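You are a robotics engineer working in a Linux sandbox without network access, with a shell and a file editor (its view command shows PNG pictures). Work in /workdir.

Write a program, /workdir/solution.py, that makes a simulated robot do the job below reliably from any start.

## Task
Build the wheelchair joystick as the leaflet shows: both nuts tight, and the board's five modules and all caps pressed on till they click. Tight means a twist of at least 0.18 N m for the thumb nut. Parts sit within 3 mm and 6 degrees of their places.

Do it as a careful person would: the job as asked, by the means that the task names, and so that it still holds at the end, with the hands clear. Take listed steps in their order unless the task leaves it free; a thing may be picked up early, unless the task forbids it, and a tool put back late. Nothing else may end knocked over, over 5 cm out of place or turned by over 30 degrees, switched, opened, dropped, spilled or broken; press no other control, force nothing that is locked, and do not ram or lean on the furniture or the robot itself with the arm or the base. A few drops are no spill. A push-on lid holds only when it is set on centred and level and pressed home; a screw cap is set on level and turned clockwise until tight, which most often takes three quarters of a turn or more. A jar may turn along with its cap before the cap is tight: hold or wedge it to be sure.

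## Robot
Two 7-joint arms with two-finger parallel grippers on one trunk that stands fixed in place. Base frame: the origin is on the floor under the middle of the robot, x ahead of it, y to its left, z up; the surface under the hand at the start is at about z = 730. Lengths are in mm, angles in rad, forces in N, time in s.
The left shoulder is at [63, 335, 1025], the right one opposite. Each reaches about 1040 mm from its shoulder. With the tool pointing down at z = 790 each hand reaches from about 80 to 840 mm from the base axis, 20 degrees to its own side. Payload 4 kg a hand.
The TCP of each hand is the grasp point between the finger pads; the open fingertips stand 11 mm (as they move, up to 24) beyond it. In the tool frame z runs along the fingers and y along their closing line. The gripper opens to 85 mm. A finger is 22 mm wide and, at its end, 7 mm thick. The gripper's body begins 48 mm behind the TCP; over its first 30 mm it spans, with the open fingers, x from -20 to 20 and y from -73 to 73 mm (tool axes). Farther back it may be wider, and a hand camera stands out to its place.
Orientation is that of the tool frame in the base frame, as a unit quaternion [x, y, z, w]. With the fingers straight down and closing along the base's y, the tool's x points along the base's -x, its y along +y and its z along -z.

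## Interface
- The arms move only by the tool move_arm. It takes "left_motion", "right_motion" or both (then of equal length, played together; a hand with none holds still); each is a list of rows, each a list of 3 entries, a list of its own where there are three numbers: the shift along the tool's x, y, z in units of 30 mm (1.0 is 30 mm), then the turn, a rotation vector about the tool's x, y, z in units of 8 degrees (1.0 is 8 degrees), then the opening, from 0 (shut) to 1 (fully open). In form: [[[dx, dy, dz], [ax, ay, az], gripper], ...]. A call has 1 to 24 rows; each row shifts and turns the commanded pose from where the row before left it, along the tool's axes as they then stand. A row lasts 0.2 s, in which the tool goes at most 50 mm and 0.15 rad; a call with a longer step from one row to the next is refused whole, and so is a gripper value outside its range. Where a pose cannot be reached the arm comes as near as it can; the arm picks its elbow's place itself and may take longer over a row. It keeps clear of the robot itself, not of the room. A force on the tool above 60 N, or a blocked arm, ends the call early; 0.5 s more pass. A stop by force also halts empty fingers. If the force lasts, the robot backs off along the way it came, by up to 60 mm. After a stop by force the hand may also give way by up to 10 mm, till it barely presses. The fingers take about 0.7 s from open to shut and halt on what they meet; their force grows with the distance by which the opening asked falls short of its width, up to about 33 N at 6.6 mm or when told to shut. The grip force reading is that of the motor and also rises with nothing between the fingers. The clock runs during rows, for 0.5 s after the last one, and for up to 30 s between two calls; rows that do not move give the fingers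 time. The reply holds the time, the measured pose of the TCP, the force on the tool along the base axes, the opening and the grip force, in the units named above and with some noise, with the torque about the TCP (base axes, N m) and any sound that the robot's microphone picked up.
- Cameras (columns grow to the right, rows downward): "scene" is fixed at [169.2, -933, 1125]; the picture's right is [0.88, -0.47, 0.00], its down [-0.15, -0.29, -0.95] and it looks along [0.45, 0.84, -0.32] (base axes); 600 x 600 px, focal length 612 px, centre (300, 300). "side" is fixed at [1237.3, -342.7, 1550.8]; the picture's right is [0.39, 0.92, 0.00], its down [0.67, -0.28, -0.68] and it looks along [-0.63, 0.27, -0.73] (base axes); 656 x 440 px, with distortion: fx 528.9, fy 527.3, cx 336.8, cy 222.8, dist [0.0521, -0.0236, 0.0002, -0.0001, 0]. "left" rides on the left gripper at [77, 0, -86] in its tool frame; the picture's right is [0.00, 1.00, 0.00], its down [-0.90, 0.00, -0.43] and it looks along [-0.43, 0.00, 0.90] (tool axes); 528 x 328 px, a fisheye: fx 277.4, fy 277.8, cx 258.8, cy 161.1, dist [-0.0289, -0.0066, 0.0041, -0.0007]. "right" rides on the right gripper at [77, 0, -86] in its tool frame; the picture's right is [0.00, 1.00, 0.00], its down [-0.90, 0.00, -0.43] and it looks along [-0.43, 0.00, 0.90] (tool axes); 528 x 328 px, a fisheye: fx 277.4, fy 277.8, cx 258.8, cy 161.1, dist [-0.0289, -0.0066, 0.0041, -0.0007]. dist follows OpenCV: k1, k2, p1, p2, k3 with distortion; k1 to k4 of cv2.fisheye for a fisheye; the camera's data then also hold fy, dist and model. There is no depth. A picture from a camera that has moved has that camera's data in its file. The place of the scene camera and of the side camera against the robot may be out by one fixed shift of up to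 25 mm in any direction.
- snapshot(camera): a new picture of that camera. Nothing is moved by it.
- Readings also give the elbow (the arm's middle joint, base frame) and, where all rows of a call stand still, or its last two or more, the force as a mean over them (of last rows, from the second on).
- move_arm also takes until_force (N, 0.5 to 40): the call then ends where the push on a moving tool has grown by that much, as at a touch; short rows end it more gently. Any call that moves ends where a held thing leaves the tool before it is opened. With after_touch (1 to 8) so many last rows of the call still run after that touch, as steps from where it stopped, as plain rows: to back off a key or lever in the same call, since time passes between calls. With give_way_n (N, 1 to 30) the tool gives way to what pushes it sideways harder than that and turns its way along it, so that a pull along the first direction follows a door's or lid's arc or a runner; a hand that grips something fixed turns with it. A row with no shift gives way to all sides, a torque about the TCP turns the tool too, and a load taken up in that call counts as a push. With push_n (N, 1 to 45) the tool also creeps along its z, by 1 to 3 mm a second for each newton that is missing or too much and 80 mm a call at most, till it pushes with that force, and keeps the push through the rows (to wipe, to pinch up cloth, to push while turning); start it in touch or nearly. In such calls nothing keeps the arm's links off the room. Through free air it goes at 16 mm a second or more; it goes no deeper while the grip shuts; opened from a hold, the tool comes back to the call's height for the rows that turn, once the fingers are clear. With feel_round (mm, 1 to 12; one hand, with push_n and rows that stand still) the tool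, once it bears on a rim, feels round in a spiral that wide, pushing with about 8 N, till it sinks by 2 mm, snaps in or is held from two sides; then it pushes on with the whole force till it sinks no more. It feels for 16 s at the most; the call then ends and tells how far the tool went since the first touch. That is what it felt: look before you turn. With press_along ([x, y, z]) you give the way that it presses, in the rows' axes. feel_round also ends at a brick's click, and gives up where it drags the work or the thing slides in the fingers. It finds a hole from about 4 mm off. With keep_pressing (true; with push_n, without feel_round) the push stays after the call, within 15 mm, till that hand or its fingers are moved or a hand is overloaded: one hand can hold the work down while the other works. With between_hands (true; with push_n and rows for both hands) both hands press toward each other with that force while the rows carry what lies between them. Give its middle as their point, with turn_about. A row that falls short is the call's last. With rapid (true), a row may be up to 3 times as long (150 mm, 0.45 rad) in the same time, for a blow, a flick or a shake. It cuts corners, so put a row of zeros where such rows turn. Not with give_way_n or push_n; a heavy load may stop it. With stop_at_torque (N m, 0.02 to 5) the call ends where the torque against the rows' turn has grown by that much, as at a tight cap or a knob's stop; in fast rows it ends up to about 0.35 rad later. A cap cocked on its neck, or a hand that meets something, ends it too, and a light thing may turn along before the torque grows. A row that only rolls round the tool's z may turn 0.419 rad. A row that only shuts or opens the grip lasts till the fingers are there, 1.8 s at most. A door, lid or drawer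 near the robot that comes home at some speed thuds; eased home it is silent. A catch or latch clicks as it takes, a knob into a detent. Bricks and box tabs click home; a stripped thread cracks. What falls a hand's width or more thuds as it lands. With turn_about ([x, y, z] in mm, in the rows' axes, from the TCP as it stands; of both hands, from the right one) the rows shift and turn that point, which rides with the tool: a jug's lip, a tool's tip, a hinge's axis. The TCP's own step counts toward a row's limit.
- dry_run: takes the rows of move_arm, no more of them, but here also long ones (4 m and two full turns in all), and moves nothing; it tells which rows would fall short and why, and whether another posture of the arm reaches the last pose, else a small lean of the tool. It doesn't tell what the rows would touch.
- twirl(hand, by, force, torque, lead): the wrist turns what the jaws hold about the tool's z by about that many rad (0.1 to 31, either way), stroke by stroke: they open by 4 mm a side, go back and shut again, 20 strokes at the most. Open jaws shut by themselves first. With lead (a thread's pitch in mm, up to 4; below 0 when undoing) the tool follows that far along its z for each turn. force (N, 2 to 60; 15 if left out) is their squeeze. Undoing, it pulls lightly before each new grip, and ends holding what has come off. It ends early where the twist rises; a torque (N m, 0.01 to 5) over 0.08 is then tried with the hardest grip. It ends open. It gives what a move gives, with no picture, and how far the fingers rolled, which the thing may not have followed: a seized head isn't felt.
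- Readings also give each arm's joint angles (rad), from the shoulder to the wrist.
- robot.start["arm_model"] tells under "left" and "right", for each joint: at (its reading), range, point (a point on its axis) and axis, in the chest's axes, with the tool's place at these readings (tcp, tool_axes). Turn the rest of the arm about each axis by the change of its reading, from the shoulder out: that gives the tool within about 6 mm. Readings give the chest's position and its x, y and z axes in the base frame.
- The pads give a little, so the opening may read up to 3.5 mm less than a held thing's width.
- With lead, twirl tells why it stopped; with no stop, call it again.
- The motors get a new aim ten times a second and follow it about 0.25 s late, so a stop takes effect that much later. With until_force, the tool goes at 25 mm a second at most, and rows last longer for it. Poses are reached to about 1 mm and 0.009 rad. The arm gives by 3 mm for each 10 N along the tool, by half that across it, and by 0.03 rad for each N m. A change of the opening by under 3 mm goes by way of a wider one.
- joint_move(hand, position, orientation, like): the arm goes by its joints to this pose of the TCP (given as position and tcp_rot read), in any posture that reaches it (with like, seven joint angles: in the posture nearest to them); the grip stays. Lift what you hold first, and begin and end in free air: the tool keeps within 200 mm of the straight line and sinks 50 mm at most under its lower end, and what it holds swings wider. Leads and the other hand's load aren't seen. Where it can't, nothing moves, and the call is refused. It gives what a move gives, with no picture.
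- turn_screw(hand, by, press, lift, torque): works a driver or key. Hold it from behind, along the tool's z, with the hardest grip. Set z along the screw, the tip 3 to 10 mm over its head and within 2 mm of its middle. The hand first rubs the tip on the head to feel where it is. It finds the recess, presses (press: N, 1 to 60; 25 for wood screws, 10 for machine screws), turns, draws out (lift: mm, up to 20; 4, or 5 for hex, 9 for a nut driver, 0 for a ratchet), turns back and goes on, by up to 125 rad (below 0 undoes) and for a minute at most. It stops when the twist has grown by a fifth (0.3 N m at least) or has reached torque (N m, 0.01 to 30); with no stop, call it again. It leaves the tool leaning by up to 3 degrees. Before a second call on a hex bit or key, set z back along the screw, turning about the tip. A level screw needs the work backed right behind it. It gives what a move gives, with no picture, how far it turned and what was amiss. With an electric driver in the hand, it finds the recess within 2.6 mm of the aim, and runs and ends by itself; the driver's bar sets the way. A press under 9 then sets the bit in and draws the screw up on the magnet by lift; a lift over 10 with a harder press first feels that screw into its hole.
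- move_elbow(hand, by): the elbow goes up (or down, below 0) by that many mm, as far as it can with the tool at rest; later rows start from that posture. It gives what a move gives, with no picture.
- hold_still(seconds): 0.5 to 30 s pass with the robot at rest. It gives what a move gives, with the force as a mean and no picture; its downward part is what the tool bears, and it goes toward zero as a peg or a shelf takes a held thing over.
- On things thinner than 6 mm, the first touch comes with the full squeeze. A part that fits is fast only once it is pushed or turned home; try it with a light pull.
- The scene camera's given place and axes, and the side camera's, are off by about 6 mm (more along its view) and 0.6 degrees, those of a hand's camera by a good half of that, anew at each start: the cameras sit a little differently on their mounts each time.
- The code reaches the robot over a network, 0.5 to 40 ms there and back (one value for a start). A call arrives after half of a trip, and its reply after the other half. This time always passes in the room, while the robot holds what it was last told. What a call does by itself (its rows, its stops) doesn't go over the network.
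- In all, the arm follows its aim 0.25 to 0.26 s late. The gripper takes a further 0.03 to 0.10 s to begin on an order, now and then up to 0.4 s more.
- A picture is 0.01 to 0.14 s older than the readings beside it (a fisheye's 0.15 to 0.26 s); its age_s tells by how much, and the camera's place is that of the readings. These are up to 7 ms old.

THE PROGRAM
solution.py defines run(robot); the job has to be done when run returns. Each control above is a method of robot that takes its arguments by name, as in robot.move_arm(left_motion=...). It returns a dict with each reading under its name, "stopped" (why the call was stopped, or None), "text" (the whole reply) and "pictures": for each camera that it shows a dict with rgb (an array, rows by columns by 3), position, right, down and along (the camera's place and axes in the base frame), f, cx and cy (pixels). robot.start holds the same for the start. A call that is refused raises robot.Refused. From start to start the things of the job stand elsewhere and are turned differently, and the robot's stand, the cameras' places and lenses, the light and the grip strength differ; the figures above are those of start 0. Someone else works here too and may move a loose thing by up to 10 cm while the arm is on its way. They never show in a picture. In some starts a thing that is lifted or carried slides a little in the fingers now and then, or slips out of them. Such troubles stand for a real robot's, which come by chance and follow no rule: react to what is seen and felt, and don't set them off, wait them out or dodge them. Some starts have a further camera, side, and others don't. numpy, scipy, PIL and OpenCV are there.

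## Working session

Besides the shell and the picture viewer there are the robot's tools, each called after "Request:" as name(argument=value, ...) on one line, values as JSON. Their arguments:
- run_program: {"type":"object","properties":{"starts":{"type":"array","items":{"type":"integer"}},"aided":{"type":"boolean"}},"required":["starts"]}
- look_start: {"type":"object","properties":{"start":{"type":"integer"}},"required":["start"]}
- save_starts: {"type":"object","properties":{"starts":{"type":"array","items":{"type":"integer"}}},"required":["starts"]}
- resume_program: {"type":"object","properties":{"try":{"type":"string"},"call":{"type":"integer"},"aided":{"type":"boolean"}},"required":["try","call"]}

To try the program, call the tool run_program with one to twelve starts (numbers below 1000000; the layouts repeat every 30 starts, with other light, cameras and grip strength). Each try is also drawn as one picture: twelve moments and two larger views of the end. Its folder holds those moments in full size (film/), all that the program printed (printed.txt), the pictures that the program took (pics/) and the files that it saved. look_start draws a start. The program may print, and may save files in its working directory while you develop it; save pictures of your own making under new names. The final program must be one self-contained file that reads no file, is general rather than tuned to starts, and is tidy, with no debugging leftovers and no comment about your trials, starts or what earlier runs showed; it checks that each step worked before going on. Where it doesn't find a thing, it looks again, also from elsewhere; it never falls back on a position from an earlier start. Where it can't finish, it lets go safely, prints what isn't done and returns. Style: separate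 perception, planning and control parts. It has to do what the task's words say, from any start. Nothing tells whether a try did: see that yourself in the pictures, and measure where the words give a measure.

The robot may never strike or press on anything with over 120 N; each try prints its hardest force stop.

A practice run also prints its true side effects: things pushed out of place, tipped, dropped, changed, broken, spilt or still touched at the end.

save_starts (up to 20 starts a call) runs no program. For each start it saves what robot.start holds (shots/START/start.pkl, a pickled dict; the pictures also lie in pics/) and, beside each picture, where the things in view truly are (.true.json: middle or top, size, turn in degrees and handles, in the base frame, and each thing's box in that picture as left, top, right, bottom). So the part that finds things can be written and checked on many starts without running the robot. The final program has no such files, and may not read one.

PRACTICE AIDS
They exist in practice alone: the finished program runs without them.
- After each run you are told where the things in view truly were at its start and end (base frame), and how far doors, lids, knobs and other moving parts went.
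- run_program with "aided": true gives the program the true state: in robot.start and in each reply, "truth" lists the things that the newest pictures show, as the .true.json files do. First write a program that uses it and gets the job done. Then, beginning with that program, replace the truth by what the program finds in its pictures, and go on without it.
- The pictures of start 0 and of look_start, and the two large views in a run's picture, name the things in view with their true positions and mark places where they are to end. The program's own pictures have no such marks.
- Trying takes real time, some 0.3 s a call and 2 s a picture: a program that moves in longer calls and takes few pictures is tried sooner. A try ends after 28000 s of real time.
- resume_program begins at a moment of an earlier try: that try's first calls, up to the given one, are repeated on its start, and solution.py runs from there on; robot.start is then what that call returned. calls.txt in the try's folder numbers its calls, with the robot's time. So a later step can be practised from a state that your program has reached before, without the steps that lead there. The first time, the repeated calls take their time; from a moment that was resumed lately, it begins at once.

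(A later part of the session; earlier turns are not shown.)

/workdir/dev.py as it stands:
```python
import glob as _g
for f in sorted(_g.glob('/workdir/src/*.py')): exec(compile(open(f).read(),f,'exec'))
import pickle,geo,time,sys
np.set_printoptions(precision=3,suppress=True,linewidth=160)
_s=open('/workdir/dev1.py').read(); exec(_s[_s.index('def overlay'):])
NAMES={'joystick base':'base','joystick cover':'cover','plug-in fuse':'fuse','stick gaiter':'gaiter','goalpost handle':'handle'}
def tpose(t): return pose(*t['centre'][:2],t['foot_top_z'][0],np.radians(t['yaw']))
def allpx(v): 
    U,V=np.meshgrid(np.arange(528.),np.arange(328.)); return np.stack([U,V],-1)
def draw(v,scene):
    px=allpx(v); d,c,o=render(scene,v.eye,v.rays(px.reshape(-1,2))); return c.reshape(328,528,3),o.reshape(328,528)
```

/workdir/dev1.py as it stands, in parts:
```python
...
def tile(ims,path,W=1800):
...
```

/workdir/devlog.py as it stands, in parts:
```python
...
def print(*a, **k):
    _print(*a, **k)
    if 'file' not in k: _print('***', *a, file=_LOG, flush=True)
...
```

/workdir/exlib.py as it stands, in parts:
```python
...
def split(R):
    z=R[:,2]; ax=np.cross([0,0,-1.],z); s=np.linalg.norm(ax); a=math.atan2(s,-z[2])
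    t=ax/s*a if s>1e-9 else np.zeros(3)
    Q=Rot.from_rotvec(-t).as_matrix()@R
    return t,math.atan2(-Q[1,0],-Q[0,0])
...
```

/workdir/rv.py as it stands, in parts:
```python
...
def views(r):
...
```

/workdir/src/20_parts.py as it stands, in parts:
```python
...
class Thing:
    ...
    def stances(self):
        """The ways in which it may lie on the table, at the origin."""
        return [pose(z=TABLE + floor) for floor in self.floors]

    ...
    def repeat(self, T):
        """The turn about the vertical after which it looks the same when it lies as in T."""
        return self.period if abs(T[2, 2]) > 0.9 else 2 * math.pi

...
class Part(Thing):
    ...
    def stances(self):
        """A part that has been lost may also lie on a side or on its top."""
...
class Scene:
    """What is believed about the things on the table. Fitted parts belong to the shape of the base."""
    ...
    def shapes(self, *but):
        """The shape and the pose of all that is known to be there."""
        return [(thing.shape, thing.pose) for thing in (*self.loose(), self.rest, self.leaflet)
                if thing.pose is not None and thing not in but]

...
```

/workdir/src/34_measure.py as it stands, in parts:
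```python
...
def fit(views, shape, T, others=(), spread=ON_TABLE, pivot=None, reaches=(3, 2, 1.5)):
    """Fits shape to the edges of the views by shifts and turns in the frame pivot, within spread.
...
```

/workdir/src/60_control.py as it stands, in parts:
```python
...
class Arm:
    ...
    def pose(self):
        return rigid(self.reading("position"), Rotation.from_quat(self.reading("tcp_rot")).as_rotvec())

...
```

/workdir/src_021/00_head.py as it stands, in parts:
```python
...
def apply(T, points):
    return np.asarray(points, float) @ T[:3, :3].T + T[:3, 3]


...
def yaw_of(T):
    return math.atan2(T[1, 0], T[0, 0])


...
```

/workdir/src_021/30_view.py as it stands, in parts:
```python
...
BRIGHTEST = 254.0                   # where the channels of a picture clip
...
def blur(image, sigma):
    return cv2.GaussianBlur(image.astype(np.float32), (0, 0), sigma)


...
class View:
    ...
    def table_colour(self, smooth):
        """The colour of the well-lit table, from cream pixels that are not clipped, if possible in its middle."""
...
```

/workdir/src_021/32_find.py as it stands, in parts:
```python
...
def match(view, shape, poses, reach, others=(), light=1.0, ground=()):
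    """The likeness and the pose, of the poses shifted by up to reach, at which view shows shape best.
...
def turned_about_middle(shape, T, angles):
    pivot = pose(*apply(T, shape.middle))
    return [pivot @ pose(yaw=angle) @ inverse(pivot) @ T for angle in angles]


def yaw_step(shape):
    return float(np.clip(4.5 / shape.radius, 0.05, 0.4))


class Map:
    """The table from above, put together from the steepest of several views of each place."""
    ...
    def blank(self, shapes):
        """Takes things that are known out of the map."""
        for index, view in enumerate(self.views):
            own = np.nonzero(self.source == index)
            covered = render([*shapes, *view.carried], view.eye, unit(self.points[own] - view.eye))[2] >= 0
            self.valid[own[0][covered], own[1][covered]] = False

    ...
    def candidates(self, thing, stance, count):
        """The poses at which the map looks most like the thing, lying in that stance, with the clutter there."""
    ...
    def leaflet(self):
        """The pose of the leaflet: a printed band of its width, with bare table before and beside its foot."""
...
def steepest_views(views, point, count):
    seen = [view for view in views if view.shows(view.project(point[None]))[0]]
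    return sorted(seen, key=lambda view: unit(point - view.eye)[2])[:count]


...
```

```bash
cd /workdir; cat rv.py; cat t40.py; cat src/20_parts.py
```

```text
"""loads the views of a run"""
exec(open('/workdir/dev.py').read())
import glob
def rundir(r):
    r=str(r); return r if '/' in r else sorted(glob.glob('/workdir/runs/%s_start%s'%(('*',r) if '_' not in r else tuple(r.split('_')))))[-1]
def views(r):
    out=[]; f=open(rundir(r)+'/views.pkl','rb'); parts={p.name:p for p in make_parts()}
    while True:
        try: p=pickle.load(f)
        except Exception: break
        p['rgb']=cv2.imdecode(p['rgb'],1); m=Mount(); m.pose=p['mount']
        v=View(p,p['tcp'],p['width'],m,[(parts[p['load'][0]].shape,p['load'][1])] if p['load'] else [])
        v.raw=p; v.name=p['name']; v.hand=p['hand']; v.truth=p['truth']; v.i=len(out); out.append(v)
    return out
def scene_of(v):
    sc=Scene()
    for p in (*sc.parts,sc.rest,sc.leaflet): p.pose=v.raw['belief'].get(p.name)
    for p in sc.parts:
        if p.name in v.raw['fitted']: sc.attach(p)
    return sc
def img(v,label=None,crop=None):
    im=v.rgb[::-1,::-1,::-1].astype(np.uint8).copy()
    if crop: x0,y0,x1,y1,s=crop; im=cv2.resize(im[y0:y1,x0:x1],None,fx=s,fy=s,interpolation=cv2.INTER_CUBIC)
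    cv2.putText(im,label or '%d %s'%(v.i,v.name[-28:]),(5,im.shape[0]-8),0,0.5,(0,0,255),1,cv2.LINE_AA); return im
if __name__=='__main__' and len(sys.argv)>1 and sys.argv[0]=='rv.py':
    ims=[]; crop=None
    for a in sys.argv[1:]:
        if a.startswith('c='): crop=tuple(map(int,a[2:].split(','))); continue
        r,idx=a.split(':'); V=views(r); ims+=[img(V[int(i)],'%s:%s %s'%(r,i,V[int(i)].name[-22:]),crop) for i in idx.split(',')]
    tile(ims,'/workdir/tmp/a.png',1600)
exec(open('ds.py').read())
def near(P,p,T):
    names=[k for k in P if 'nut' in k] if 'nut' in p.name else [p.name]
    return min(math.dist(P[k][:2,3],T[:2,3]) for k in names if P[k] is not None)
mode=sys.argv[1]
for r in sys.argv[2:] or SET:
    V,P=case(r,mode=='seek'); V=V[:6]; t=time.time(); bad=[]
    if mode=='survey':
        sc=Scene(); table=Map(V,(620,-30),(400,700)); sc.leaflet.pose=table.leaflet(); search(table,sc,sc.parts)
        if math.dist(sc.leaflet.pose[:2,3],P['leaflet'][:2,3])>8: bad.append('leaflet %s vs %s'%(sc.leaflet.pose[:2,3].round(),P['leaflet'][:2,3].round()))
        for p in sc.parts:
            if p.pose is None: bad.append(p.name+' MISSING')
            elif P[p.name] is not None and (near(P,p,p.pose)>12 or p.period and abs(wrap(yaw_of(p.pose)-yaw_of(P[p.name]),p.period))>0.5): bad.append('%s %.0f at %s'%(p.name,near(P,p,p.pose),p.pose[:2,3].round()))
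    else:
        for name in ('radio module','fuse','yellow cap','gaiter ring','centring cone','handle cap'):
            sc=Scene()
            for p in sc.parts+[sc.leaflet]: p.pose=P[p.name]
            sc.note_rest(); sc.area=cv2.convexHull(np.float32([p.pose[:2,3] for p in sc.parts if p.pose is not None])); p=sc.part(name)
            if p.pose is None: continue
            p.pose=None; table=Map(V,(620,-30),(400,700)); search(table,sc,[p])
            if p.pose is None or near(P,p,p.pose)>12:
                bad.append('%s %s hints %s'%(name,None if p.pose is None else p.pose[:2,3].round(),[round(math.dist(h[:2],P[name][:2,3])) for h in (p.lose(),hints(table,sc,p))[1]]))
    print(r,'cpu %.0f'%(time.time()-t),bad,flush=True)
# ======================================================================================
# The parts of the joystick, the other things on the table, and the robot's hand
# ======================================================================================

TABLE_TOP = np.array([200.0, 194.0, 174.0])
STEEL, GREY, DARK, BLACK = (222, 225, 227), (146, 148, 151), (95, 97, 100), (70, 71, 71)
WHITE, LABEL, HOLE, SHADE = (242, 244, 240), (225, 225, 228), (28, 25, 18), (45, 45, 40)
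RED, ORANGE, YELLOW, BRASS = (196, 74, 70), (238, 135, 68), (242, 215, 82), (230, 198, 108)
GREEN, LACQUER, LIGHT_GREEN = (78, 172, 104), (83, 129, 96), (165, 210, 182)
BLUE, WOOD = (84, 116, 186), (196, 152, 108)

STICK_X, STUD_X, BOARD_X, THREAD_PITCH = -55.0, 102.0, 32.0, 1.25
LEAFLET_WIDTH, LEAFLET_HEIGHT, LEAFLET_LEAN = 420.0, 297.0, 0.4
SMALL = 25.0                        # the radius under which a part may fall over in any way
CAP_PLACES = {"blue": (36, 15, BLUE), "red": (64, 15, RED), "green": (36, -15, GREEN), "yellow": (64, -15, YELLOW)}


def span(size, middle=0.0):
    return middle - size / 2, middle + size / 2


def base_shape():
    shape = Shape().box(span(239.6), span(59.6), (2, 10), STEEL)
    shape.frame(span(37.4, STICK_X), span(37.4), (10, 18.5), 2.7, BLACK)
    for x in (-STUD_X, STUD_X):
        shape.turned(x, 0, [(6.8, 10), (6.8, 43.3), (4, 43.3), (4, 59), (2.8, 61), (0, 61)], STEEL)
    for x in (-23, 85):
        for y in (-16.4, 16.4):
            shape.turned(x, y, [(4.3, 10), (4.3, 17.8), (0, 17.8)], BRASS)
        shape.turned(x, -16.4, [(1.9, 17.8), (1.9, 25), (0, 25)], STEEL)
    return shape


def board_shape():
    shape = Shape().box(span(122), span(46), (0, 2.5), LACQUER)
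    for x, length, width, colour in ((-36, 23, 33, BLACK), (-10, 17.1, 25.1, BLUE), (36, 9.1, 22, RED),
                                     (51.5, 9.1, 19.1, WHITE)):
        shape.frame(span(length, x), span(width), (2.5, 7.6), 2.2, colour)
    return shape.turned(15, 0, [(12.8, 2.5), (12.8, 7.6), (10.6, 6.1), (10.6, 2.5)], YELLOW)


def cover_shape():
    shape = Shape().box(span(239.6), span(59.6), (0, 37), DARK).label(span(26, -4), span(36), 37, SHADE)
    shape.spot(STICK_X, 0, 15, 37, SHADE).spot(-STUD_X, 0, 4.7, 37, HOLE).spot(STUD_X, 0, 4.7, 37, HOLE)
    for x, y, _ in CAP_PLACES.values():
        shape.turned(x, y, [(2.9, 37), (2.9, 43.5), (2, 45), (0, 45)], WHITE)
    return shape


def stick_shape():
    return Shape().box(span(35.7), span(35.7), (0, 21), GREY).turned(
        0, 0, [(5, 21), (5, 70), (3.4, 70), (3.4, 92), (2, 94), (0, 94)], STEEL)


def module_shape(size, colour, label, label_colour=LABEL):
    return Shape().box(span(size[0]), span(size[1]), (0, size[2]), colour).label(
        span(label[0]), span(label[1]), size[2], label_colour)


def handle_shape():
    shape = Shape().box(span(26), span(85), (0, 12), ORANGE).spot(0, 0, 4, 12, (80, 35, 18))
    for y in (-38, 38):
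        shape.box(span(26), span(9, y), (12, 36), ORANGE)
    return shape


def round_shape(profile, colour, holes=(0, 0), hole_colour=HOLE):
    """A turned part; holes are the radii of the holes in its foot and in its top."""
    heights = 0, profile[-1][1]
    shape = Shape().turned(0, 0, [(holes[0], heights[0]), *profile, (holes[1], heights[1])], colour)
    for radius, height in zip(holes, heights):
        if radius:
            shape.spot(0, 0, radius, height, hole_colour)
    return shape


def nut_shape():
    shape = Shape().turned(0, 0, [(4.7, 0), (12.7, 0), (12.7, 13.6), (7, 13.6)], BLACK)
    shape.turned(0, 0, [(7, 13.6), (4.7, 13.6)], BRASS)
    return shape.spot(0, 0, 4.7, 13.6, HOLE).spot(0, 0, 4.7, 0, (95, 70, 25))


def rest_shape():
    """The wooden rest on which the circuit board lies at first."""
    shape = Shape().box(span(67), span(12), (0, 7), WOOD)
    for x in (-39, 39):
        shape.box(span(11, x), span(70), (0, 14), WOOD)
    return shape


def leaflet_shape():
    """The leaflet with the stand behind it, in the frame of the leaning sheet."""
    return Shape(7).box((-3, 110), span(LEAFLET_WIDTH + 10), (0, LEAFLET_HEIGHT + 5), WHITE)


@dataclass(eq=False)
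class Thing:
    """Something on the table. Its pose is where it is believed to be, or None if that is unknown."""
    name: str
    shape: Shape
    period: float = 2 * math.pi     # the turn after which it looks the same; 0 if it is round
    floors: tuple = (0.0,)          # the heights above the table at which it may lie
    pose: np.ndarray = None
    last_place: np.ndarray = None   # where it last was for certain, if it has been lost or set down
    ruled_out: list = field(default_factory=list)   # places where a close look did not show it
    perched: bool = False           # it has fallen onto the assembly
    uprightness: float = 1.0        # how much speaks for its standing upright rather than on its top

    def __post_init__(self):
        self.shape.finish()

    def stances(self):
        """The ways in which it may lie on the table, at the origin."""
        return [pose(z=TABLE + floor) for floor in self.floors]

    def resting(self, T):
        """The stance that has the turn of T."""
        turn = rigid(turn=turn_of(T))
        return shifted(turn, UP * (TABLE - apply(turn, self.shape.points)[:, 2].min()))

    def repeat(self, T):
        """The turn about the vertical after which it looks the same when it lies as in T."""
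        return self.period if abs(T[2, 2]) > 0.9 else 2 * math.pi

    def equivalents(self, T):
        """The poses that come to the same as T."""
        return [T @ pose(yaw=yaw) for yaw in np.arange(0, 6.28, self.period or math.pi / 12)]

    def doubts(self, T):
        """How often it has been believed to be about at T and then was not."""
        return sum(math.dist(place, T[:2, 3]) < 30 for place in self.ruled_out)

    def lose(self, refuted=False):
        if self.pose is not None:
            self.ruled_out += [self.pose[:2, 3]] * refuted
            self.last_place = self.pose[:3, 3] if self.last_place is None else self.last_place
            self.pose, self.perched = None, False


@dataclass(frozen=True)
class Grip:
    """A way to hold an upright part, in its own frame."""
    width: float                    # its size between the fingers
    height: float = 2.0             # of the fingertips
    x: float = 0.0
    yaw: float = 0.0                # of the tool, or that plus pi
    y: float = 0.0                  # a grip off to the side will do for carrying only


@dataclass(eq=False)
class Part(Thing):
    """A part of the joystick, with the way in which it is gripped and fitted."""
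    seat: np.ndarray = None         # its place in the frame of the base
    carrier: str = None             # the part that guides it, if that is not the base
    grips: tuple = ()               # the best first
    rim: tuple = (2, 20)            # the heights over its seat between which it can catch on a rim
    clicks: bool = False
    thread: float = 0.0             # how far it is screwed down
    falls: tuple = ()               # tilts and spins in which it may come to lie, if it is not small
    lifted: bool = False
    dropped: bool = False
    on_stud: bool = False           # a nut that was found on its stud, but is not known to be tight
    fitted: bool = False
    attempts: int = 0

    @property
    def on_stick(self):
        return self.carrier == "stick unit"

    @property
    def lies_loose(self):
        """Whether nothing but its weight keeps it on its seat."""
        return not (self.clicks or self.thread)

    def stances(self):
        """A part that has been lost may also lie on a side or on its top."""
        if self.last_place is None:
            return super().stances()
        falls = list(self.falls)
        if self.shape.radius < SMALL:
            falls = [(math.pi / 2, spin) for spin in sorted({grip.yaw for grip in self.grips})] + [(math.pi, 0)]
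        return super().stances() + [self.resting(tilted(tilt, spin)) for tilt, spin in falls]

    def take_up(self):
        self.dropped |= lean_of(self.pose) > 0.3
        self.pose = self.last_place = None
        self.ruled_out, self.uprightness, self.lifted, self.perched = [], 1.0, True, False

    def tumbles(self):
        """The turns, but for those about the vertical, in which it may come to lie on top of other things."""
        if self.shape.radius > 60:
            return [tilted(*fall) for fall in ((0, 0), *self.falls)]
        return [tilted(tilt, spin) for tilt in np.linspace(0, math.pi, 5)
                for spin in ((0, math.pi / 2) if self.period and 0 < tilt < 3 else (0,))]


def make_parts():
    """The parts in the order of the leaflet."""
    half, quarter, on_stick = math.pi, math.pi / 2, dict(carrier="stick unit", rim=(12, 80))
    parts = [
        Part("base", base_shape(), seat=pose(), grips=[Grip(60, 2.5)]),
        Part("stick unit", stick_shape(), quarter, seat=pose(STICK_X, 0, 10.2), grips=[Grip(10, 36)],
             falls=[(quarter, 0)]),
        Part("centring cone", round_shape([(12, 0), (12, 8.7), (9, 12.7)], WHITE, (5.5, 5.5), (90, 89, 86)), 0,
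             seat=pose(STICK_X, 0, 31.8), grips=[Grip(24.3)], **on_stick),
        Part("circuit board", board_shape(), floors=(14, 0), seat=pose(BOARD_X, 0, 18.2),
             grips=[Grip(46, -4), Grip(29.2, 3.2, -7)]),
        Part("buzzer", round_shape([(9.9, 0), (9.9, 15.8)], YELLOW, (0, 1.7)), 0, seat=pose(BOARD_X + 15, 0, 21.1),
             carrier="circuit board", grips=[Grip(20, 7.5)], clicks=True)]
    for name, shape, x, grips in (
            ("fuse", module_shape((7.7, 20.6, 19), RED, (4.8, 12.7)), 36, [Grip(20.8, 8), Grip(8, 8, 0, quarter)]),
            ("radio module", module_shape((7.7, 17.7, 20.7), WHITE, (4.8, 11)), 51.5,
             [Grip(18, 8, 3), Grip(8, 8, 0, quarter)]),
            ("display", module_shape((21.8, 31.8, 28), BLACK, (11.7, 24.6), LIGHT_GREEN), -36,
             [Grip(32, 12), Grip(22, 12, 0, quarter)]),
            ("relay", module_shape((15.8, 23.7, 18.7), BLUE, (9.8, 14.4)), -10, [Grip(24, 8), Grip(16, 8, 0, quarter)])):
        parts.append(Part(name, shape, half, seat=pose(BOARD_X + x, 0, 21.1), carrier="circuit board", grips=grips,
                          clicks=True))
    parts.append(Part("cover", cover_shape(), seat=pose(0, 0, 10.4), grips=[Grip(60, 17, 5)],
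                      falls=[(quarter, quarter), (quarter, -quarter), (half + 0.05, 0)]))
    for name, x in (("first thumb nut", STUD_X), ("second thumb nut", -STUD_X)):
        parts.append(Part(name, nut_shape(), 0, seat=pose(x, 0, 47.5), grips=[Grip(25.5)], thread=8))
    for name, (x, y, colour) in CAP_PLACES.items():
        shape = round_shape([(8.9, 0), (8.9, 12), (7.5, 14)], colour, (3.8, 0), np.multiply(colour, 0.35))
        parts.append(Part(name + " cap", shape, 0, seat=pose(x, y, 48.5), carrier="cover",
                          grips=[Grip(17.8), Grip(17.8, 2, 5)], clicks=True))
    return parts + [
        Part("gaiter", round_shape([(24, 0), (24, 3), (18, 3), (8.5, 31)], BLACK, (0, 5.7), (10, 10, 10)), 0,
             seat=pose(STICK_X, 0, 47.6), grips=[Grip(34.7, 4.5)], falls=[(2.06, 0), (half, 0)], **on_stick),
        Part("gaiter ring", Shape().turned(0, 0, [(27, 0), (27, 11), (20, 11), (20, 0)], WHITE), 0,
             seat=pose(STICK_X, 0, 50.7), grips=[Grip(53.7)], **on_stick),
        Part("handle", handle_shape(), half, seat=pose(STICK_X, 0, 80.6),
             grips=[Grip(26, yaw=quarter), Grip(9, 18, y=38)], falls=[(quarter, 0), (half, 0)], **on_stick),
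        Part("handle cap", round_shape([(9.8, 0), (9.8, 15.7), (8.3, 18)], BLACK, (4.2, 0), (8, 8, 8)), 0,
             seat=pose(STICK_X, 0, 93.3), carrier="stick unit", grips=[Grip(20, 4)], clicks=True)]


class Scene:
    """What is believed about the things on the table. Fitted parts belong to the shape of the base."""

    def __init__(self):
        self.parts = make_parts()
        self.base, self.bare_base = self.parts[0], self.parts[0].shape
        self.rest = Thing("board rest", rest_shape(), math.pi)
        self.leaflet = Thing("leaflet", leaflet_shape())
        self.area = None            # a polygon inside which there is known to be table

    def part(self, name):
        return next(part for part in self.parts if part.name == name)

    def loose(self):
        return [part for part in self.parts if not part.fitted]

    def shapes(self, *but):
        """The shape and the pose of all that is known to be there."""
        return [(thing.shape, thing.pose) for thing in (*self.loose(), self.rest, self.leaflet)
                if thing.pose is not None and thing not in but]

    def hideouts(self):
        """The shape and the pose of the space in which each lost part may be."""
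        return [(drum_shape(round(part.shape.radius) + 100, round(part.shape.high[2] + part.floors[0])),
                 pose(*part.last_place[:2], TABLE))
                for part in self.loose() if part.pose is None and part.last_place is not None]

    def assembly(self, but):
        """The base and what is fitted to it, piece by piece."""
        return [(self.bare_base, self.base.pose)] + [
            (part.shape, self.base.pose @ part.seat) for part in self.parts if part.fitted and part is not but]

    def exposed(self):
        """The fitted parts that a knock could throw off their seats."""
        cover = self.part("cover")
        if cover.fitted:
            return [] if self.part("first thumb nut").fitted else [cover]
        return [part for part in self.parts if part.fitted and part.lies_loose]

    def note_rest(self):
        """The rest is under the circuit board if that lies at its height and has not been lifted yet."""
        board, height = self.part("circuit board"), self.rest.shape.high[2]
        if board.pose is not None and not board.lifted and abs(board.pose[2, 3] - TABLE - height) < 1:
            self.rest.pose = shifted(board.pose, -UP * height)

    def attach(self, part):
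        part.fitted, part.pose = True, None
        self.base.shape = self.base.shape.joined(part.shape, part.seat[:3, 3])

    def detach(self, part):
        """Takes back a part that is not on its seat after all."""
        part.fitted, part.last_place, self.base.shape = False, (self.base.pose @ part.seat)[:3, 3], self.bare_base
        for other in self.parts:
            if other.fitted:
                self.attach(other)


def finger_tip(opening):
    """How far the fingertips stand beyond the TCP; their links swing on an arc."""
    return math.sqrt(57.15 ** 2 - (opening / 2 - 4.9) ** 2) - 32.4


@lru_cache(maxsize=None)
def hand_shape(opening, margin=0.0):
    """The fingers, their links and the palm in the tool frame, grown by margin."""
    shape, half, tip = Shape(4), opening / 2, finger_tip(opening)
    swing = math.acos((half - 4.9) / 57.15) - math.radians(56.2)
    joint, elbow = np.array([half + 25.7, tip - 50]), np.array([30.6 + 31.8 * math.cos(swing), 31.8 * math.sin(swing) - 82.4])
    pieces = [(11, half, half + 7.5, tip - 37, tip), (8, half, half + 11.3, tip - 11, tip - 7.5),
              (8, half, half + 13, tip - 37, tip - 11),
              (14, half + 8, half + 22, tip - 46, tip - 32), (20, half - 2, half + 20, tip - 52, tip - 37),
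              (14, half + 8, half + 32, tip - 58, tip - 42), (20, 0, half / 2 + 40, -95, -52)]
    pieces += [(14, y - 20, y + 6.5, z - 6.5, z + 6.5) for y, z in np.linspace(joint, elbow, 4)[1:]]
    for depth, inner, outer, back, front in pieces:
        for side in (-1, 1):
            shape.box(span(2 * (depth + margin)), sorted((side * (inner - margin), side * (outer + margin))),
                      (back - margin, front + margin), BLACK)
    return shape.finish()


@lru_cache(maxsize=None)
def drum_shape(radius, height):
    return Shape(8).turned(0, 0, [(radius, 0), (radius, height), (0, height)], GREY).finish()


@lru_cache(maxsize=None)
def wrist_shape():
    """What lies behind the palm in the tool frame: the camera, the gripper's body and the wrist."""
    return Shape(8).box((20, 100), span(44), (-125, -70), BLACK).box((20, 75), span(92), (-195, -160), WHITE).turned(
        0, 0, [(44, -78), (44, -160), (50, -160), (50, -260), (60, -260), (60, -360)], BLACK).finish()
```

```bash
cd /workdir; export OMP_NUM_THREADS=1 OPENBLAS_NUM_THREADS=1; python3 rv.py 023_118:1,4,5,13; cat > t58.py <<'EOF'
exec(open('rv.py').read().split("if __name__")[0])
r=sys.argv[1]; V=views(r); V=V[int(sys.argv[2]):int(sys.argv[3])]
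sc=Scene(); table=Map(V,(620,-30),(400,700)); sc.leaflet.pose=table.leaflet()
print('leaflet',sc.leaflet.pose[:3,3].round(), round(yaw_of(sc.leaflet.pose),2))
known=sc.shapes(); table.blank(known)
b=sc.base
for T,cl in table.candidates(b,b.stances()[0],5):
    print('cand',T[:3,3].round(),round(yaw_of(T),2),'clutter',round(cl,2))
    shape=b.shape; step=yaw_step(shape)
    poses=turned_about_middle(shape,T,[f+t for f in (0,math.pi) for t in (-step,0,step)])
    for v in steepest_views(V,apply(T,shape.middle),2):
        s,F=match(v,shape,poses,8+0.25*shape.radius,known)
        print('   view',v.i,round(s,2),F[:3,3].round(),round(yaw_of(F),2),'edges',round(fit([v],shape,F,known)[1],2))
pic=np.clip(128+table.picture*400,0,255).astype(np.uint8); pic[~table.valid]=0
cv2.imwrite('tmp/b.png',cv2.resize(pic[::-1,::-1],None,fx=2,fy=2))
EOF
python3 t58.py 023_118 0 6; python3 t58.py 021_118 0 6;  python3 t58.py 023_118 12 18
```

```text
leaflet [ 486. -163.  730.] 0.38
cand [ 442. -252.  730.] -0.13 clutter 0.2
   view 4 0.65 [ 445. -236.  730.] -0.13 edges 0.15
   view 5 0.25 [ 445. -229.  730.] -0.08 edges 0.2
cand [ 500. -252.  730.] 2.4 clutter 0.27
   view 4 0.69 [ 540. -286.  730.] 2.4 edges 0.01
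   view 5 0.01 [ 542. -211.  730.] -0.79 edges 0.08
cand [1018.  195.  730.] -1.56 clutter 0.24
   view 2 0.41 [1018.  175.  730.] 1.58 edges 0.24
   view 1 0.49 [1020.  208.  730.] 1.63 edges 0.21
cand [ 492. -205.  730.] -2.38 clutter 0.32
   view 4 0.7 [ 501. -220.  730.] -2.33 edges 0.05
   view 5 0.21 [ 459. -166.  730.] 0.76 edges 0.11
cand [ 920. -208.  730.] -1.48 clutter 0.52
   view 4 0.59 [ 917. -205.  730.] -1.48 edges 0.25
   view 5 0.66 [ 953. -245.  730.] 1.71 edges 0.31
leaflet [ 718. -136.  730.] 0.14
cand [515. -68. 730.] -1.56 clutter 0.16
   view 1 0.77 [515. -68. 730.] -1.56 edges 0.82
   view 4 0.91 [511. -62. 730.] -1.56 edges 0.58
cand [1018.  215.  730.] -1.56 clutter 0.32
   view 2 0.47 [1018.  182.  730.] -1.56 edges 0.28
   view 1 0.17 [1020.  256.  730.] 1.53 edges 0.0
cand [1018.  178.  730.] -1.56 clutter 0.25
   view 2 0.49 [1019.  136.  730.] 1.58 edges 0.27
   view 1 0.17 [1019.  215.  730.] 1.53 edges 0.41
cand [515. -22. 730.] 1.58 clutter 0.32
   view 1 0.81 [515. -64. 730.] -1.57 edges 0.82
   view 5 0.88 [510. -59. 730.] -1.57 edges 0.72
cand [1015.  550.  730.] 1.58 clutter 0.44
   view 3 0.57 [1019.  583.  730.] 1.58 edges 0.24
leaflet [ 724. -132.  730.] 0.14
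cand [515. -60. 730.] -1.56 clutter 0.15
   view 17 0.76 [516. -61. 730.] -1.56 edges 0.84
   view 14 0.91 [518. -60. 730.] -1.61 edges 0.74
cand [1012.  218.  730.] -1.56 clutter 0.28
   view 16 0.48 [1012.  183.  730.] -1.56 edges 0.27
   view 17 0.0 [972. 177. 730.] 1.63 edges 0.0
cand [1012.  180.  730.] -1.56 clutter 0.22
   view 16 0.56 [1013.  138.  730.] 1.58 edges 0.26
   view 17 0.0 [971. 148. 730.] 1.63 edges 0.0
cand [780. 650. 730.] 0.45 clutter 0.18
   view 16 0.65 [822. 656. 730.] -2.74 edges 0.02
cand [732. 658. 730.] -0.21 clutter 0.16
   view 16 0.52 [757. 650. 730.] -0.16 edges 0.01
```

View /workdir/tmp/a.png

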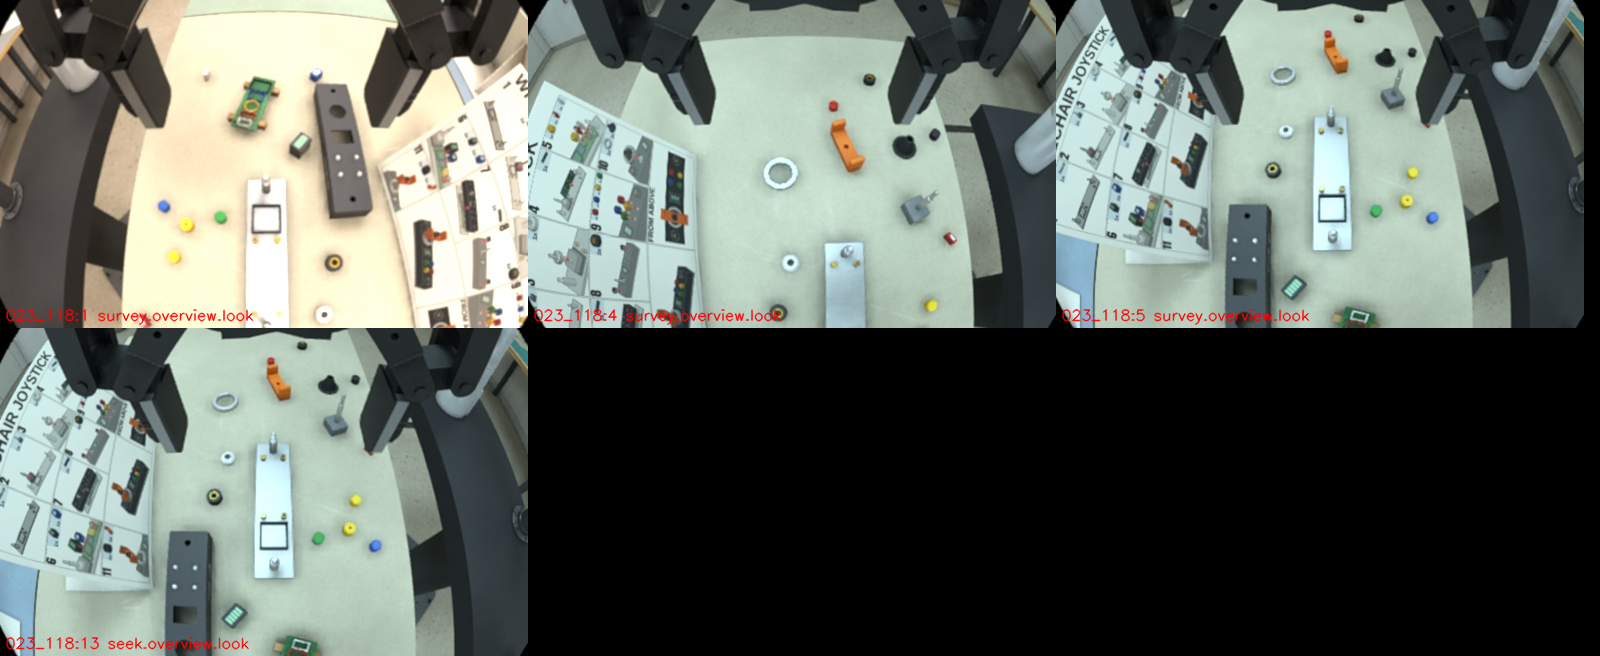

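```bash
cd /workdir; export OMP_NUM_THREADS=1 OPENBLAS_NUM_THREADS=1; cat src/30_view.py; cat ds.py; grep -n "leaflet" src/*.py | grep -v "^src/20_parts"
```

```text
# ======================================================================================
# Perception: pictures, and what a scene of shapes would look like in them
# ======================================================================================

CAMERA_PLACE = np.array([77.0, 0.0, -86.0])
CAMERA_AXES = np.array([[0, -0.9026, -0.4305], [1, 0, 0], [0, -0.4305, 0.9026]])
HUES = np.array([[0.707, 0.408], [-0.707, 0.408], [0.0, -0.816]])
BRIGHTEST = 254.0                   # where the channels of a picture clip


def render(scene, eye, rays):
    """Distance, colour and index into scene (a list of shape and pose; -1: table) along rays."""
    depth = np.where(rays[:, 2] < -1e-3, (TABLE - eye[2]) / np.minimum(rays[:, 2], -1e-3), 1e5) + 0.01
    colour, owner = np.tile(TABLE_TOP, (len(rays), 1)), np.full(len(rays), -1)
    for index, (shape, T) in enumerate(scene):
        towards = apply(T, shape.middle) - eye
        near = np.flatnonzero(towards @ towards - (rays @ towards) ** 2 < shape.radius ** 2)
        if len(near):
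            hit, distance, paint, normal = shape.trace(apply(inverse(T), eye), rays[near] @ T[:3, :3])
            first = distance < depth[near[hit]]
            light = 0.6 + 0.4 * (normal[first] @ T[2, :3])
            hit = near[hit[first]]
            depth[hit], colour[hit], owner[hit] = distance[first], paint[first] * light[:, None], index
    return depth, colour, owner


def features(colours):
    """Colours, as shares of the table's, turned into brightness and two hues that are zero on the table."""
    level = colours.mean(-1, keepdims=True)
    hue = 5 * (colours @ HUES) / (level + 0.25)
    hue /= 1 + np.linalg.norm(hue, axis=-1, keepdims=True)
    return np.concatenate([level - 1, hue], -1).astype(np.float32)


def blur(image, sigma):
    return cv2.GaussianBlur(image.astype(np.float32), (0, 0), sigma)


class Mount:
    """Where a hand camera sits on its tool; refined by calibration."""

    def __init__(self):
        self.pose = np.eye(4)
        self.pose[:3, :3], self.pose[:3, 3] = Rotation.from_matrix(CAMERA_AXES).as_matrix(), CAMERA_PLACE


class View:
    """One picture of a hand camera, with the pose and the opening of its tool, and what that carries."""

    def __init__(self, picture, position, opening, mount, load=()):
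        self.rgb = picture["rgb"].astype(np.float32)
        self.focal = np.array([picture["f"], picture["fy"]])
        self.centre = np.array([picture["cx"], picture["cy"]])
        self.distortion = np.array(picture["dist"], float)
        axes = np.column_stack([picture["right"], picture["down"], picture["along"]])
        self.tool = np.eye(4)
        self.tool[:3, :3] = Rotation.from_matrix(axes @ CAMERA_AXES.T).as_matrix()
        self.tool[:3, 3] = position
        self.opening, self.mount = opening, mount
        self.carried = [(shape, self.tool @ hold) for shape, hold in load]

    @property
    def pose(self):
        return self.tool @ self.mount.pose

    @property
    def eye(self):
        return self.pose[:3, 3]

    def _bend(self, angle):
        return angle * np.polyval(np.r_[self.distortion[::-1], 1.0], angle * angle)

    def pixels(self, local):
        """Pixels of points that are given in the camera's own frame."""
        across = np.hypot(local[..., 0], local[..., 1]) + 1e-9
        scale = self._bend(np.minimum(np.arctan2(across, local[..., 2]), 1.5)) / across
        return local[..., :2] * scale[..., None] * self.focal + self.centre

    def project(self, points):
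        return self.pixels(apply(inverse(self.pose), points))

    def rays(self, pixels):
        plane = (np.asarray(pixels, float) - self.centre) / self.focal
        bent = np.linalg.norm(plane, axis=-1, keepdims=True) + 1e-9
        angles = np.linspace(0, 1.5, 300)
        angle = np.interp(bent, self._bend(angles), angles)
        return np.concatenate([plane / bent * np.sin(angle), np.cos(angle)], -1) @ self.pose[:3, :3].T

    def sample(self, image, pixels):
        grid = np.ascontiguousarray(pixels, np.float32).reshape(len(pixels), -1, 2)
        values = cv2.remap(image, grid, None, cv2.INTER_CUBIC, borderMode=cv2.BORDER_CONSTANT)
        return values.reshape(pixels.shape[:-1] + image.shape[2:])

    def shows(self, pixels):
        """Whether pixels lie inside the picture and its dark corners, and not on the hand."""
        return self.sample(self.unmasked, pixels) > 0.9

    @cached_property
    def coarse_pixels(self):
        rows, columns = self.rgb.shape[:2]
        return np.stack(np.meshgrid(np.arange(0.5, columns, 2), np.arange(0.5, rows, 2)), -1)

    def full_size(self, coarse):
        return cv2.resize(coarse.astype(np.float32), self.rgb.shape[1::-1])

    @cached_property
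    def unmasked(self):
        pixels, hand = self.coarse_pixels, [(hand_shape(round(self.opening), 2.0), self.tool)]
        free = render(hand, self.eye, self.rays(pixels).reshape(-1, 3))[2].reshape(pixels.shape[:2]) < 0
        free &= np.linalg.norm(pixels - self.centre, axis=-1) < 268
        free[[0, -1]] = free[:, [0, -1]] = False
        return self.full_size(free)

    @cached_property
    def features(self):
        return features(self.rgb / np.minimum(self.backdrop, BRIGHTEST))

    def table_at(self, point):
        """The colour, before clipping, that bare table has where the picture shows point."""
        column, row = np.clip(self.project(point[None])[0], 0, np.subtract(self.rgb.shape[1::-1], 1)).astype(int)
        return self.backdrop[row, column]

    def table_colour(self, smooth):
        """The colour of the well-lit table, from cream pixels that are not clipped, if possible in its middle."""
        rays, (red, green, blue) = self.rays(self.coarse_pixels), np.moveaxis(smooth, -1, 0)
        ground = self.eye + rays * (TABLE - self.eye[2]) / np.minimum(rays[..., 2:], -1e-3)
        cream = (red > 0.94 * green) & (red < 1.2 * green) & (blue > 0.76 * green) & (blue < 0.95 * np.maximum(red, green))
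        central = self.full_size((np.abs(ground[..., :2] - (620, 0)) < (220, 550)).all(-1)) > 0.5
        chosen = self.unmasked > 0.9
        lit = green > max(90, 0.55 * np.percentile(green[chosen], 85))
        for test in (cream & lit, smooth.max(-1) < BRIGHTEST - 4, central):
            if (chosen & test).sum() > 1000:
                chosen &= test
        colours = smooth[chosen]
        return np.median(colours[colours.sum(1) >= np.median(colours.sum(1))], 0)

    @cached_property
    def backdrop(self):
        """What the picture would look like with nothing but bare table in it, if its channels did not clip."""
        smooth = np.minimum(blur(self.rgb, 1.5), BRIGHTEST) + 1e-3
        table = self.table_colour(smooth)
        light = (smooth / table).max(-1)
        ratio = smooth / np.minimum(light[..., None] * table, BRIGHTEST)
        light = np.where(smooth.max(-1) < BRIGHTEST - 4, (smooth / table).mean(-1), light)
        bare = (ratio.std(-1) < 0.021) & (light > 0.6) & (light < 1.3 + 0.3 * (table.max() > 225)) & (self.unmasked > 0.9)
        return ((blur(light * bare, 16) + 0.02) / (blur(bare, 16) + 0.02))[..., None] * table
exec(open('/workdir/rv.py').read().split("if __name__")[0])
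SET=pickle.load(open('tmp/set.pkl','rb'))
def case(r,calibrated=False):
    raw,P=SET[r]; V=[]
    for p in raw:
        p=dict(p,rgb=cv2.imdecode(p['rgb'],1)); m=Mount()
        if calibrated: m.pose=p['mount']
        v=View(p,p['tcp'],p['width'],m); v.hand=p['hand']; v.i=len(V); v.name=p['name']; V.append(v)
    return V,P
src/00_head.py:1:"""Builds the wheelchair joystick of the leaflet with two arms and their hand cameras.
src/32_find.py:168:    def leaflet(self):
src/32_find.py:169:        """The pose of the leaflet: a printed band of its width, with bare table before and beside its foot."""
src/70_job.py:65:        if scene.leaflet.pose is None:
src/70_job.py:66:            scene.leaflet.pose = table.leaflet()
```

```bash
cd /workdir; export OMP_NUM_THREADS=1 OPENBLAS_NUM_THREADS=1; cat > t59.py <<'EOF'
exec(open('rv.py').read().split("if __name__")[0])
ims=[]
for r in sys.argv[1:]:
    V=views(r)[:6]; table=Map(V,(620,-30),(400,700))
    a=np.where(table.valid,np.minimum(np.linalg.norm(table.picture,axis=-1)/0.16,1),0.5)
    b=np.where(table.valid,table.white,0.5)
    for x in (a,b): ims.append(np.repeat((255*x[::-1,::-1]).astype(np.uint8)[...,None],3,-1))
tile(ims,'/workdir/tmp/a.png',1150)
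EOF
python3 t59.py 023_118 021_118 022_118
```

```text
(no output)
```

View /workdir/tmp/a.png

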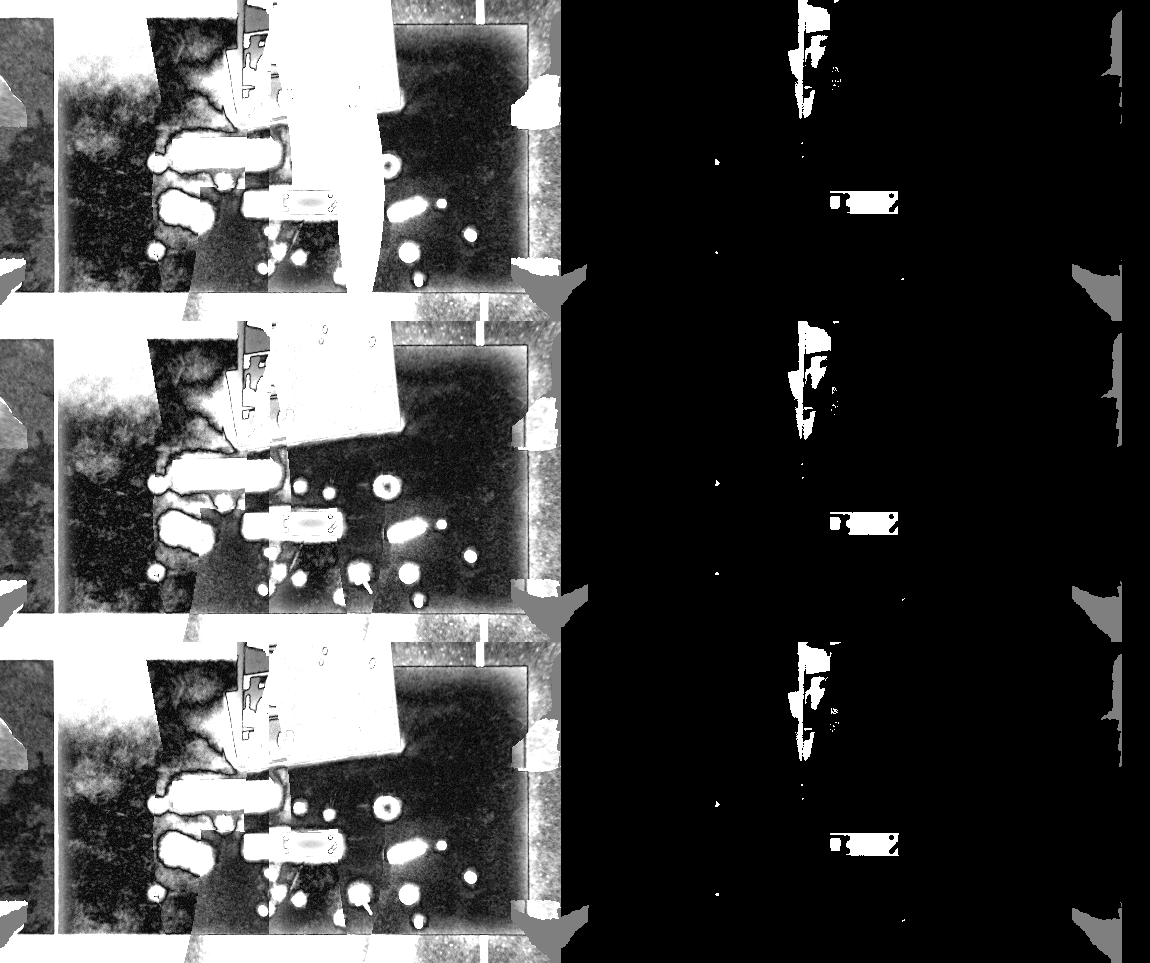

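```bash
cd /workdir; export OMP_NUM_THREADS=1 OPENBLAS_NUM_THREADS=1; cat > t60.py <<'EOF'
exec(open('rv.py').read().split("if __name__")[0])
out={}
for r in sys.argv[2:]:
    r=r.split('/')[-1].replace('_start','_')
    try: V=views(r)
    except Exception as e: continue
    V=V[:40] if len(V)<60 else V[:14]+V[14::3]
    for hand in ('left','right'):
        W=[v for v in V if v.hand==hand]
        if not W: continue
        C=[]
        for v in W:
            C.append(v.table_colour(np.minimum(blur(v.rgb,1.5),BRIGHTEST)+1e-3))
            for k in ('unmasked','coarse_pixels'): v.__dict__.pop(k,None)
        C=np.array(C); ch=C[:,[0,2]]/C[:,1:2]; med=np.median(ch,0)
        bad=[(v.i,c.round().astype(int).tolist()) for v,c,d in zip(W,C,np.abs(ch-med).max(1)) if d>0.025]
        print(r,hand,'r/g %.3f b/g %.3f'%tuple(med),'g %d..%d'%(C[:,1].min(),C[:,1].max()),len(W),bad,flush=True)
EOF
ls runs | wc -l; (python3 t60.py x runs/021_* runs/023_* > tmp/o1.txt &  python3 t60.py x runs/019_* runs/020_* runs/018_* > tmp/o2.txt; wait); cut -c1-250 tmp/o1.txt tmp/o2.txt
```

```text
96
021_100 left r/g 1.054 b/g 0.855 g 188..220 34 []
021_100 right r/g 1.057 b/g 0.844 g 194..228 6 []
021_102 left r/g 1.075 b/g 0.869 g 180..214 19 []
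021_102 right r/g 1.072 b/g 0.866 g 187..215 20 []
021_104 left r/g 1.036 b/g 0.873 g 181..235 20 []
021_104 right r/g 1.048 b/g 0.841 g 196..231 21 []
021_114 left r/g 1.051 b/g 0.870 g 182..232 25 []
021_114 right r/g 1.072 b/g 0.844 g 178..223 19 []
021_115 left r/g 1.074 b/g 0.883 g 192..231 21 []
021_115 right r/g 1.042 b/g 0.890 g 151..201 21 []
021_116 left r/g 1.041 b/g 0.900 g 184..219 21 []
021_116 right r/g 1.043 b/g 0.886 g 191..219 19 []
021_118 left r/g 1.084 b/g 0.850 g 219..238 16 [(3, [231, 238, 208]), (35, [233, 234, 204])]
021_118 right r/g 0.894 b/g 0.926 g 164..222 29 [(41, [184, 180, 158]), (98, [166, 164, 142]), (101, [172, 170, 145]), (104, [179, 176, 150])]
021_119 left r/g 1.051 b/g 0.885 g 189..234 19 []
021_119 right r/g 1.098 b/g 0.867 g 181..226 22 []
021_161 left r/g 1.019 b/g 0.881 g 163..205 25 []
021_161 right r/g 0.951 b/g 0.919 g 142..201 17 [(83, [199, 194, 171]), (86, [196, 185, 162])]
021_91 left r/g 1.057 b/g 0.872 g 166..204 21 []
021_91 right r/g 0.991 b/g 0.945 g 186..236 23 []
021_95 left r/g 1.080 b/g 0.817 g 187..227 22 [(13, [199, 187, 169])]
021_95 right r/g 1.033 b/g 0.894 g 189..214 8 []
021_98 left r/g 1.007 b/g 0.924 g 189..240 21 []
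021_98 right r/g 0.979 b/g 0.915 g 221..243 20 []
023_100 left r/g 1.053 b/g 0.854 g 173..226 30 []
023_100 right r/g 1.057 b/g 0.845 g 194..228 6 []
023_114 left r/g 1.050 b/g 0.870 g 189..235 26 []
023_114 right r/g 1.071 b/g 0.845 g 182..222 14 []
023_118 left r/g 1.082 b/g 0.849 g 219..239 21 [(3, [232, 239, 209]), (12, [228, 230, 200])]
023_118 right r/g 0.894 b/g 0.925 g 170..223 9 [(4, [182, 179, 159]), (7, [174, 170, 154])]
023_62 left r/g 0.991 b/g 0.894 g 212..247 8 []
023_62 right r/g 1.001 b/g 0.890 g 216..244 27 []
023_63 left r/g 1.059 b/g 0.893 g 177..212 23 []
023_63 right r/g 1.049 b/g 0.885 g 173..219 17 []
023_77 left r/g 1.088 b/g 0.863 g 173..183 6 []
023_77 right r/g 1.083 b/g 0.868 g 141..178 34 []
023_82 left r/g 1.043 b/g 0.893 g 213..239 9 []
023_82 right r/g 1.032 b/g 0.899 g 172..216 28 []
023_95 left r/g 1.079 b/g 0.817 g 188..217 20 []
023_95 right r/g 1.033 b/g 0.894 g 180..217 20 []
019_60 left r/g 1.042 b/g 0.904 g 223..235 12 [(3, [230, 224, 210])]
019_60 right r/g 1.085 b/g 0.869 g 205..227 34 []
019_62 left r/g 0.991 b/g 0.894 g 217..247 16 []
019_62 right r/g 1.001 b/g 0.894 g 223..245 18 []
019_64 left r/g 1.038 b/g 0.881 g 164..192 19 []
019_64 right r/g 1.068 b/g 0.863 g 178..221 22 []
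019_66 left r/g 1.059 b/g 0.874 g 166..218 14 []
019_66 right r/g 1.082 b/g 0.852 g 181..214 30 []
019_69 left r/g 1.121 b/g 0.816 g 187..220 22 []
019_69 right r/g 1.046 b/g 0.859 g 186..216 21 []
019_73 left r/g 1.056 b/g 0.851 g 209..233 22 []
019_73 right r/g 1.044 b/g 0.856 g 161..231 17 []
019_75 left r/g 1.068 b/g 0.869 g 151..184 17 []
019_75 right r/g 1.035 b/g 0.871 g 161..199 26 []
019_76 left r/g 1.008 b/g 0.873 g 173..219 24 []
019_76 right r/g 1.003 b/g 0.891 g 179..216 20 []
019_79 left r/g 0.980 b/g 0.943 g 205..243 19 []
019_79 right r/g 0.963 b/g 0.929 g 201..242 22 []
019_80 left r/g 1.081 b/g 0.928 g 176..219 15 []
019_80 right r/g 1.028 b/g 0.928 g 197..237 25 []
019_83 left r/g 1.051 b/g 0.859 g 164..211 23 []
019_83 right r/g 1.084 b/g 0.861 g 115..141 19 []
019_87 left r/g 1.045 b/g 0.863 g 163..193 24 []
019_87 right r/g 1.045 b/g 0.878 g 178..206 16 []
020_301 left r/g 1.031 b/g 0.891 g 164..199 22 []
020_301 right r/g 1.002 b/g 0.896 g 175..205 14 []
020_304 left r/g 1.014 b/g 0.891 g 135..194 20 []
020_304 right r/g 1.033 b/g 0.891 g 196..231 20 []
020_305 left r/g 1.014 b/g 0.882 g 157..231 45 []
020_305 right r/g 1.034 b/g 0.864 g 171..214 10 []
020_308 left r/g 1.011 b/g 0.905 g 174..208 30 []
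020_308 right r/g 0.948 b/g 0.936 g 173..209 14 []
020_310 left r/g 1.031 b/g 0.869 g 167..205 22 []
020_310 right r/g 1.037 b/g 0.868 g 161..193 55 []
020_312 left r/g 1.051 b/g 0.872 g 157..192 34 []
020_312 right r/g 1.044 b/g 0.868 g 163..202 34 []
020_315 left r/g 1.030 b/g 0.869 g 171..220 16 []
020_315 right r/g 1.085 b/g 0.852 g 183..218 18 []
020_323 left r/g 0.982 b/g 0.904 g 174..212 31 []
020_323 right r/g 0.979 b/g 0.903 g 167..199 21 []
018_60 left r/g 1.041 b/g 0.905 g 219..235 13 [(3, [226, 219, 206]), (25, [229, 220, 205])]
018_60 right r/g 1.084 b/g 0.871 g 214..228 27 []
018_62 left r/g 0.991 b/g 0.895 g 216..247 13 []
018_62 right r/g 1.001 b/g 0.891 g 211..245 30 []
018_63 left r/g 1.059 b/g 0.894 g 174..204 15 []
018_63 right r/g 1.051 b/g 0.882 g 172..226 34 []
018_67 left r/g 1.028 b/g 0.879 g 174..233 12 []
018_67 right r/g 1.021 b/g 0.889 g 168..215 39 []
018_77 left r/g 1.088 b/g 0.863 g 173..183 8 []
018_77 right r/g 1.083 b/g 0.868 g 140..180 39 []
018_78 left r/g 1.085 b/g 0.834 g 203..225 11 []
018_78 right r/g 1.077 b/g 0.832 g 155..211 35 []
018_81 left r/g 0.982 b/g 0.919 g 189..238 34 []
018_81 right r/g 1.001 b/g 0.918 g 211..242 13 []
018_82 left r/g 1.042 b/g 0.895 g 213..239 8 []
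018_82 right r/g 1.031 b/g 0.900 g 173..216 37 []
```

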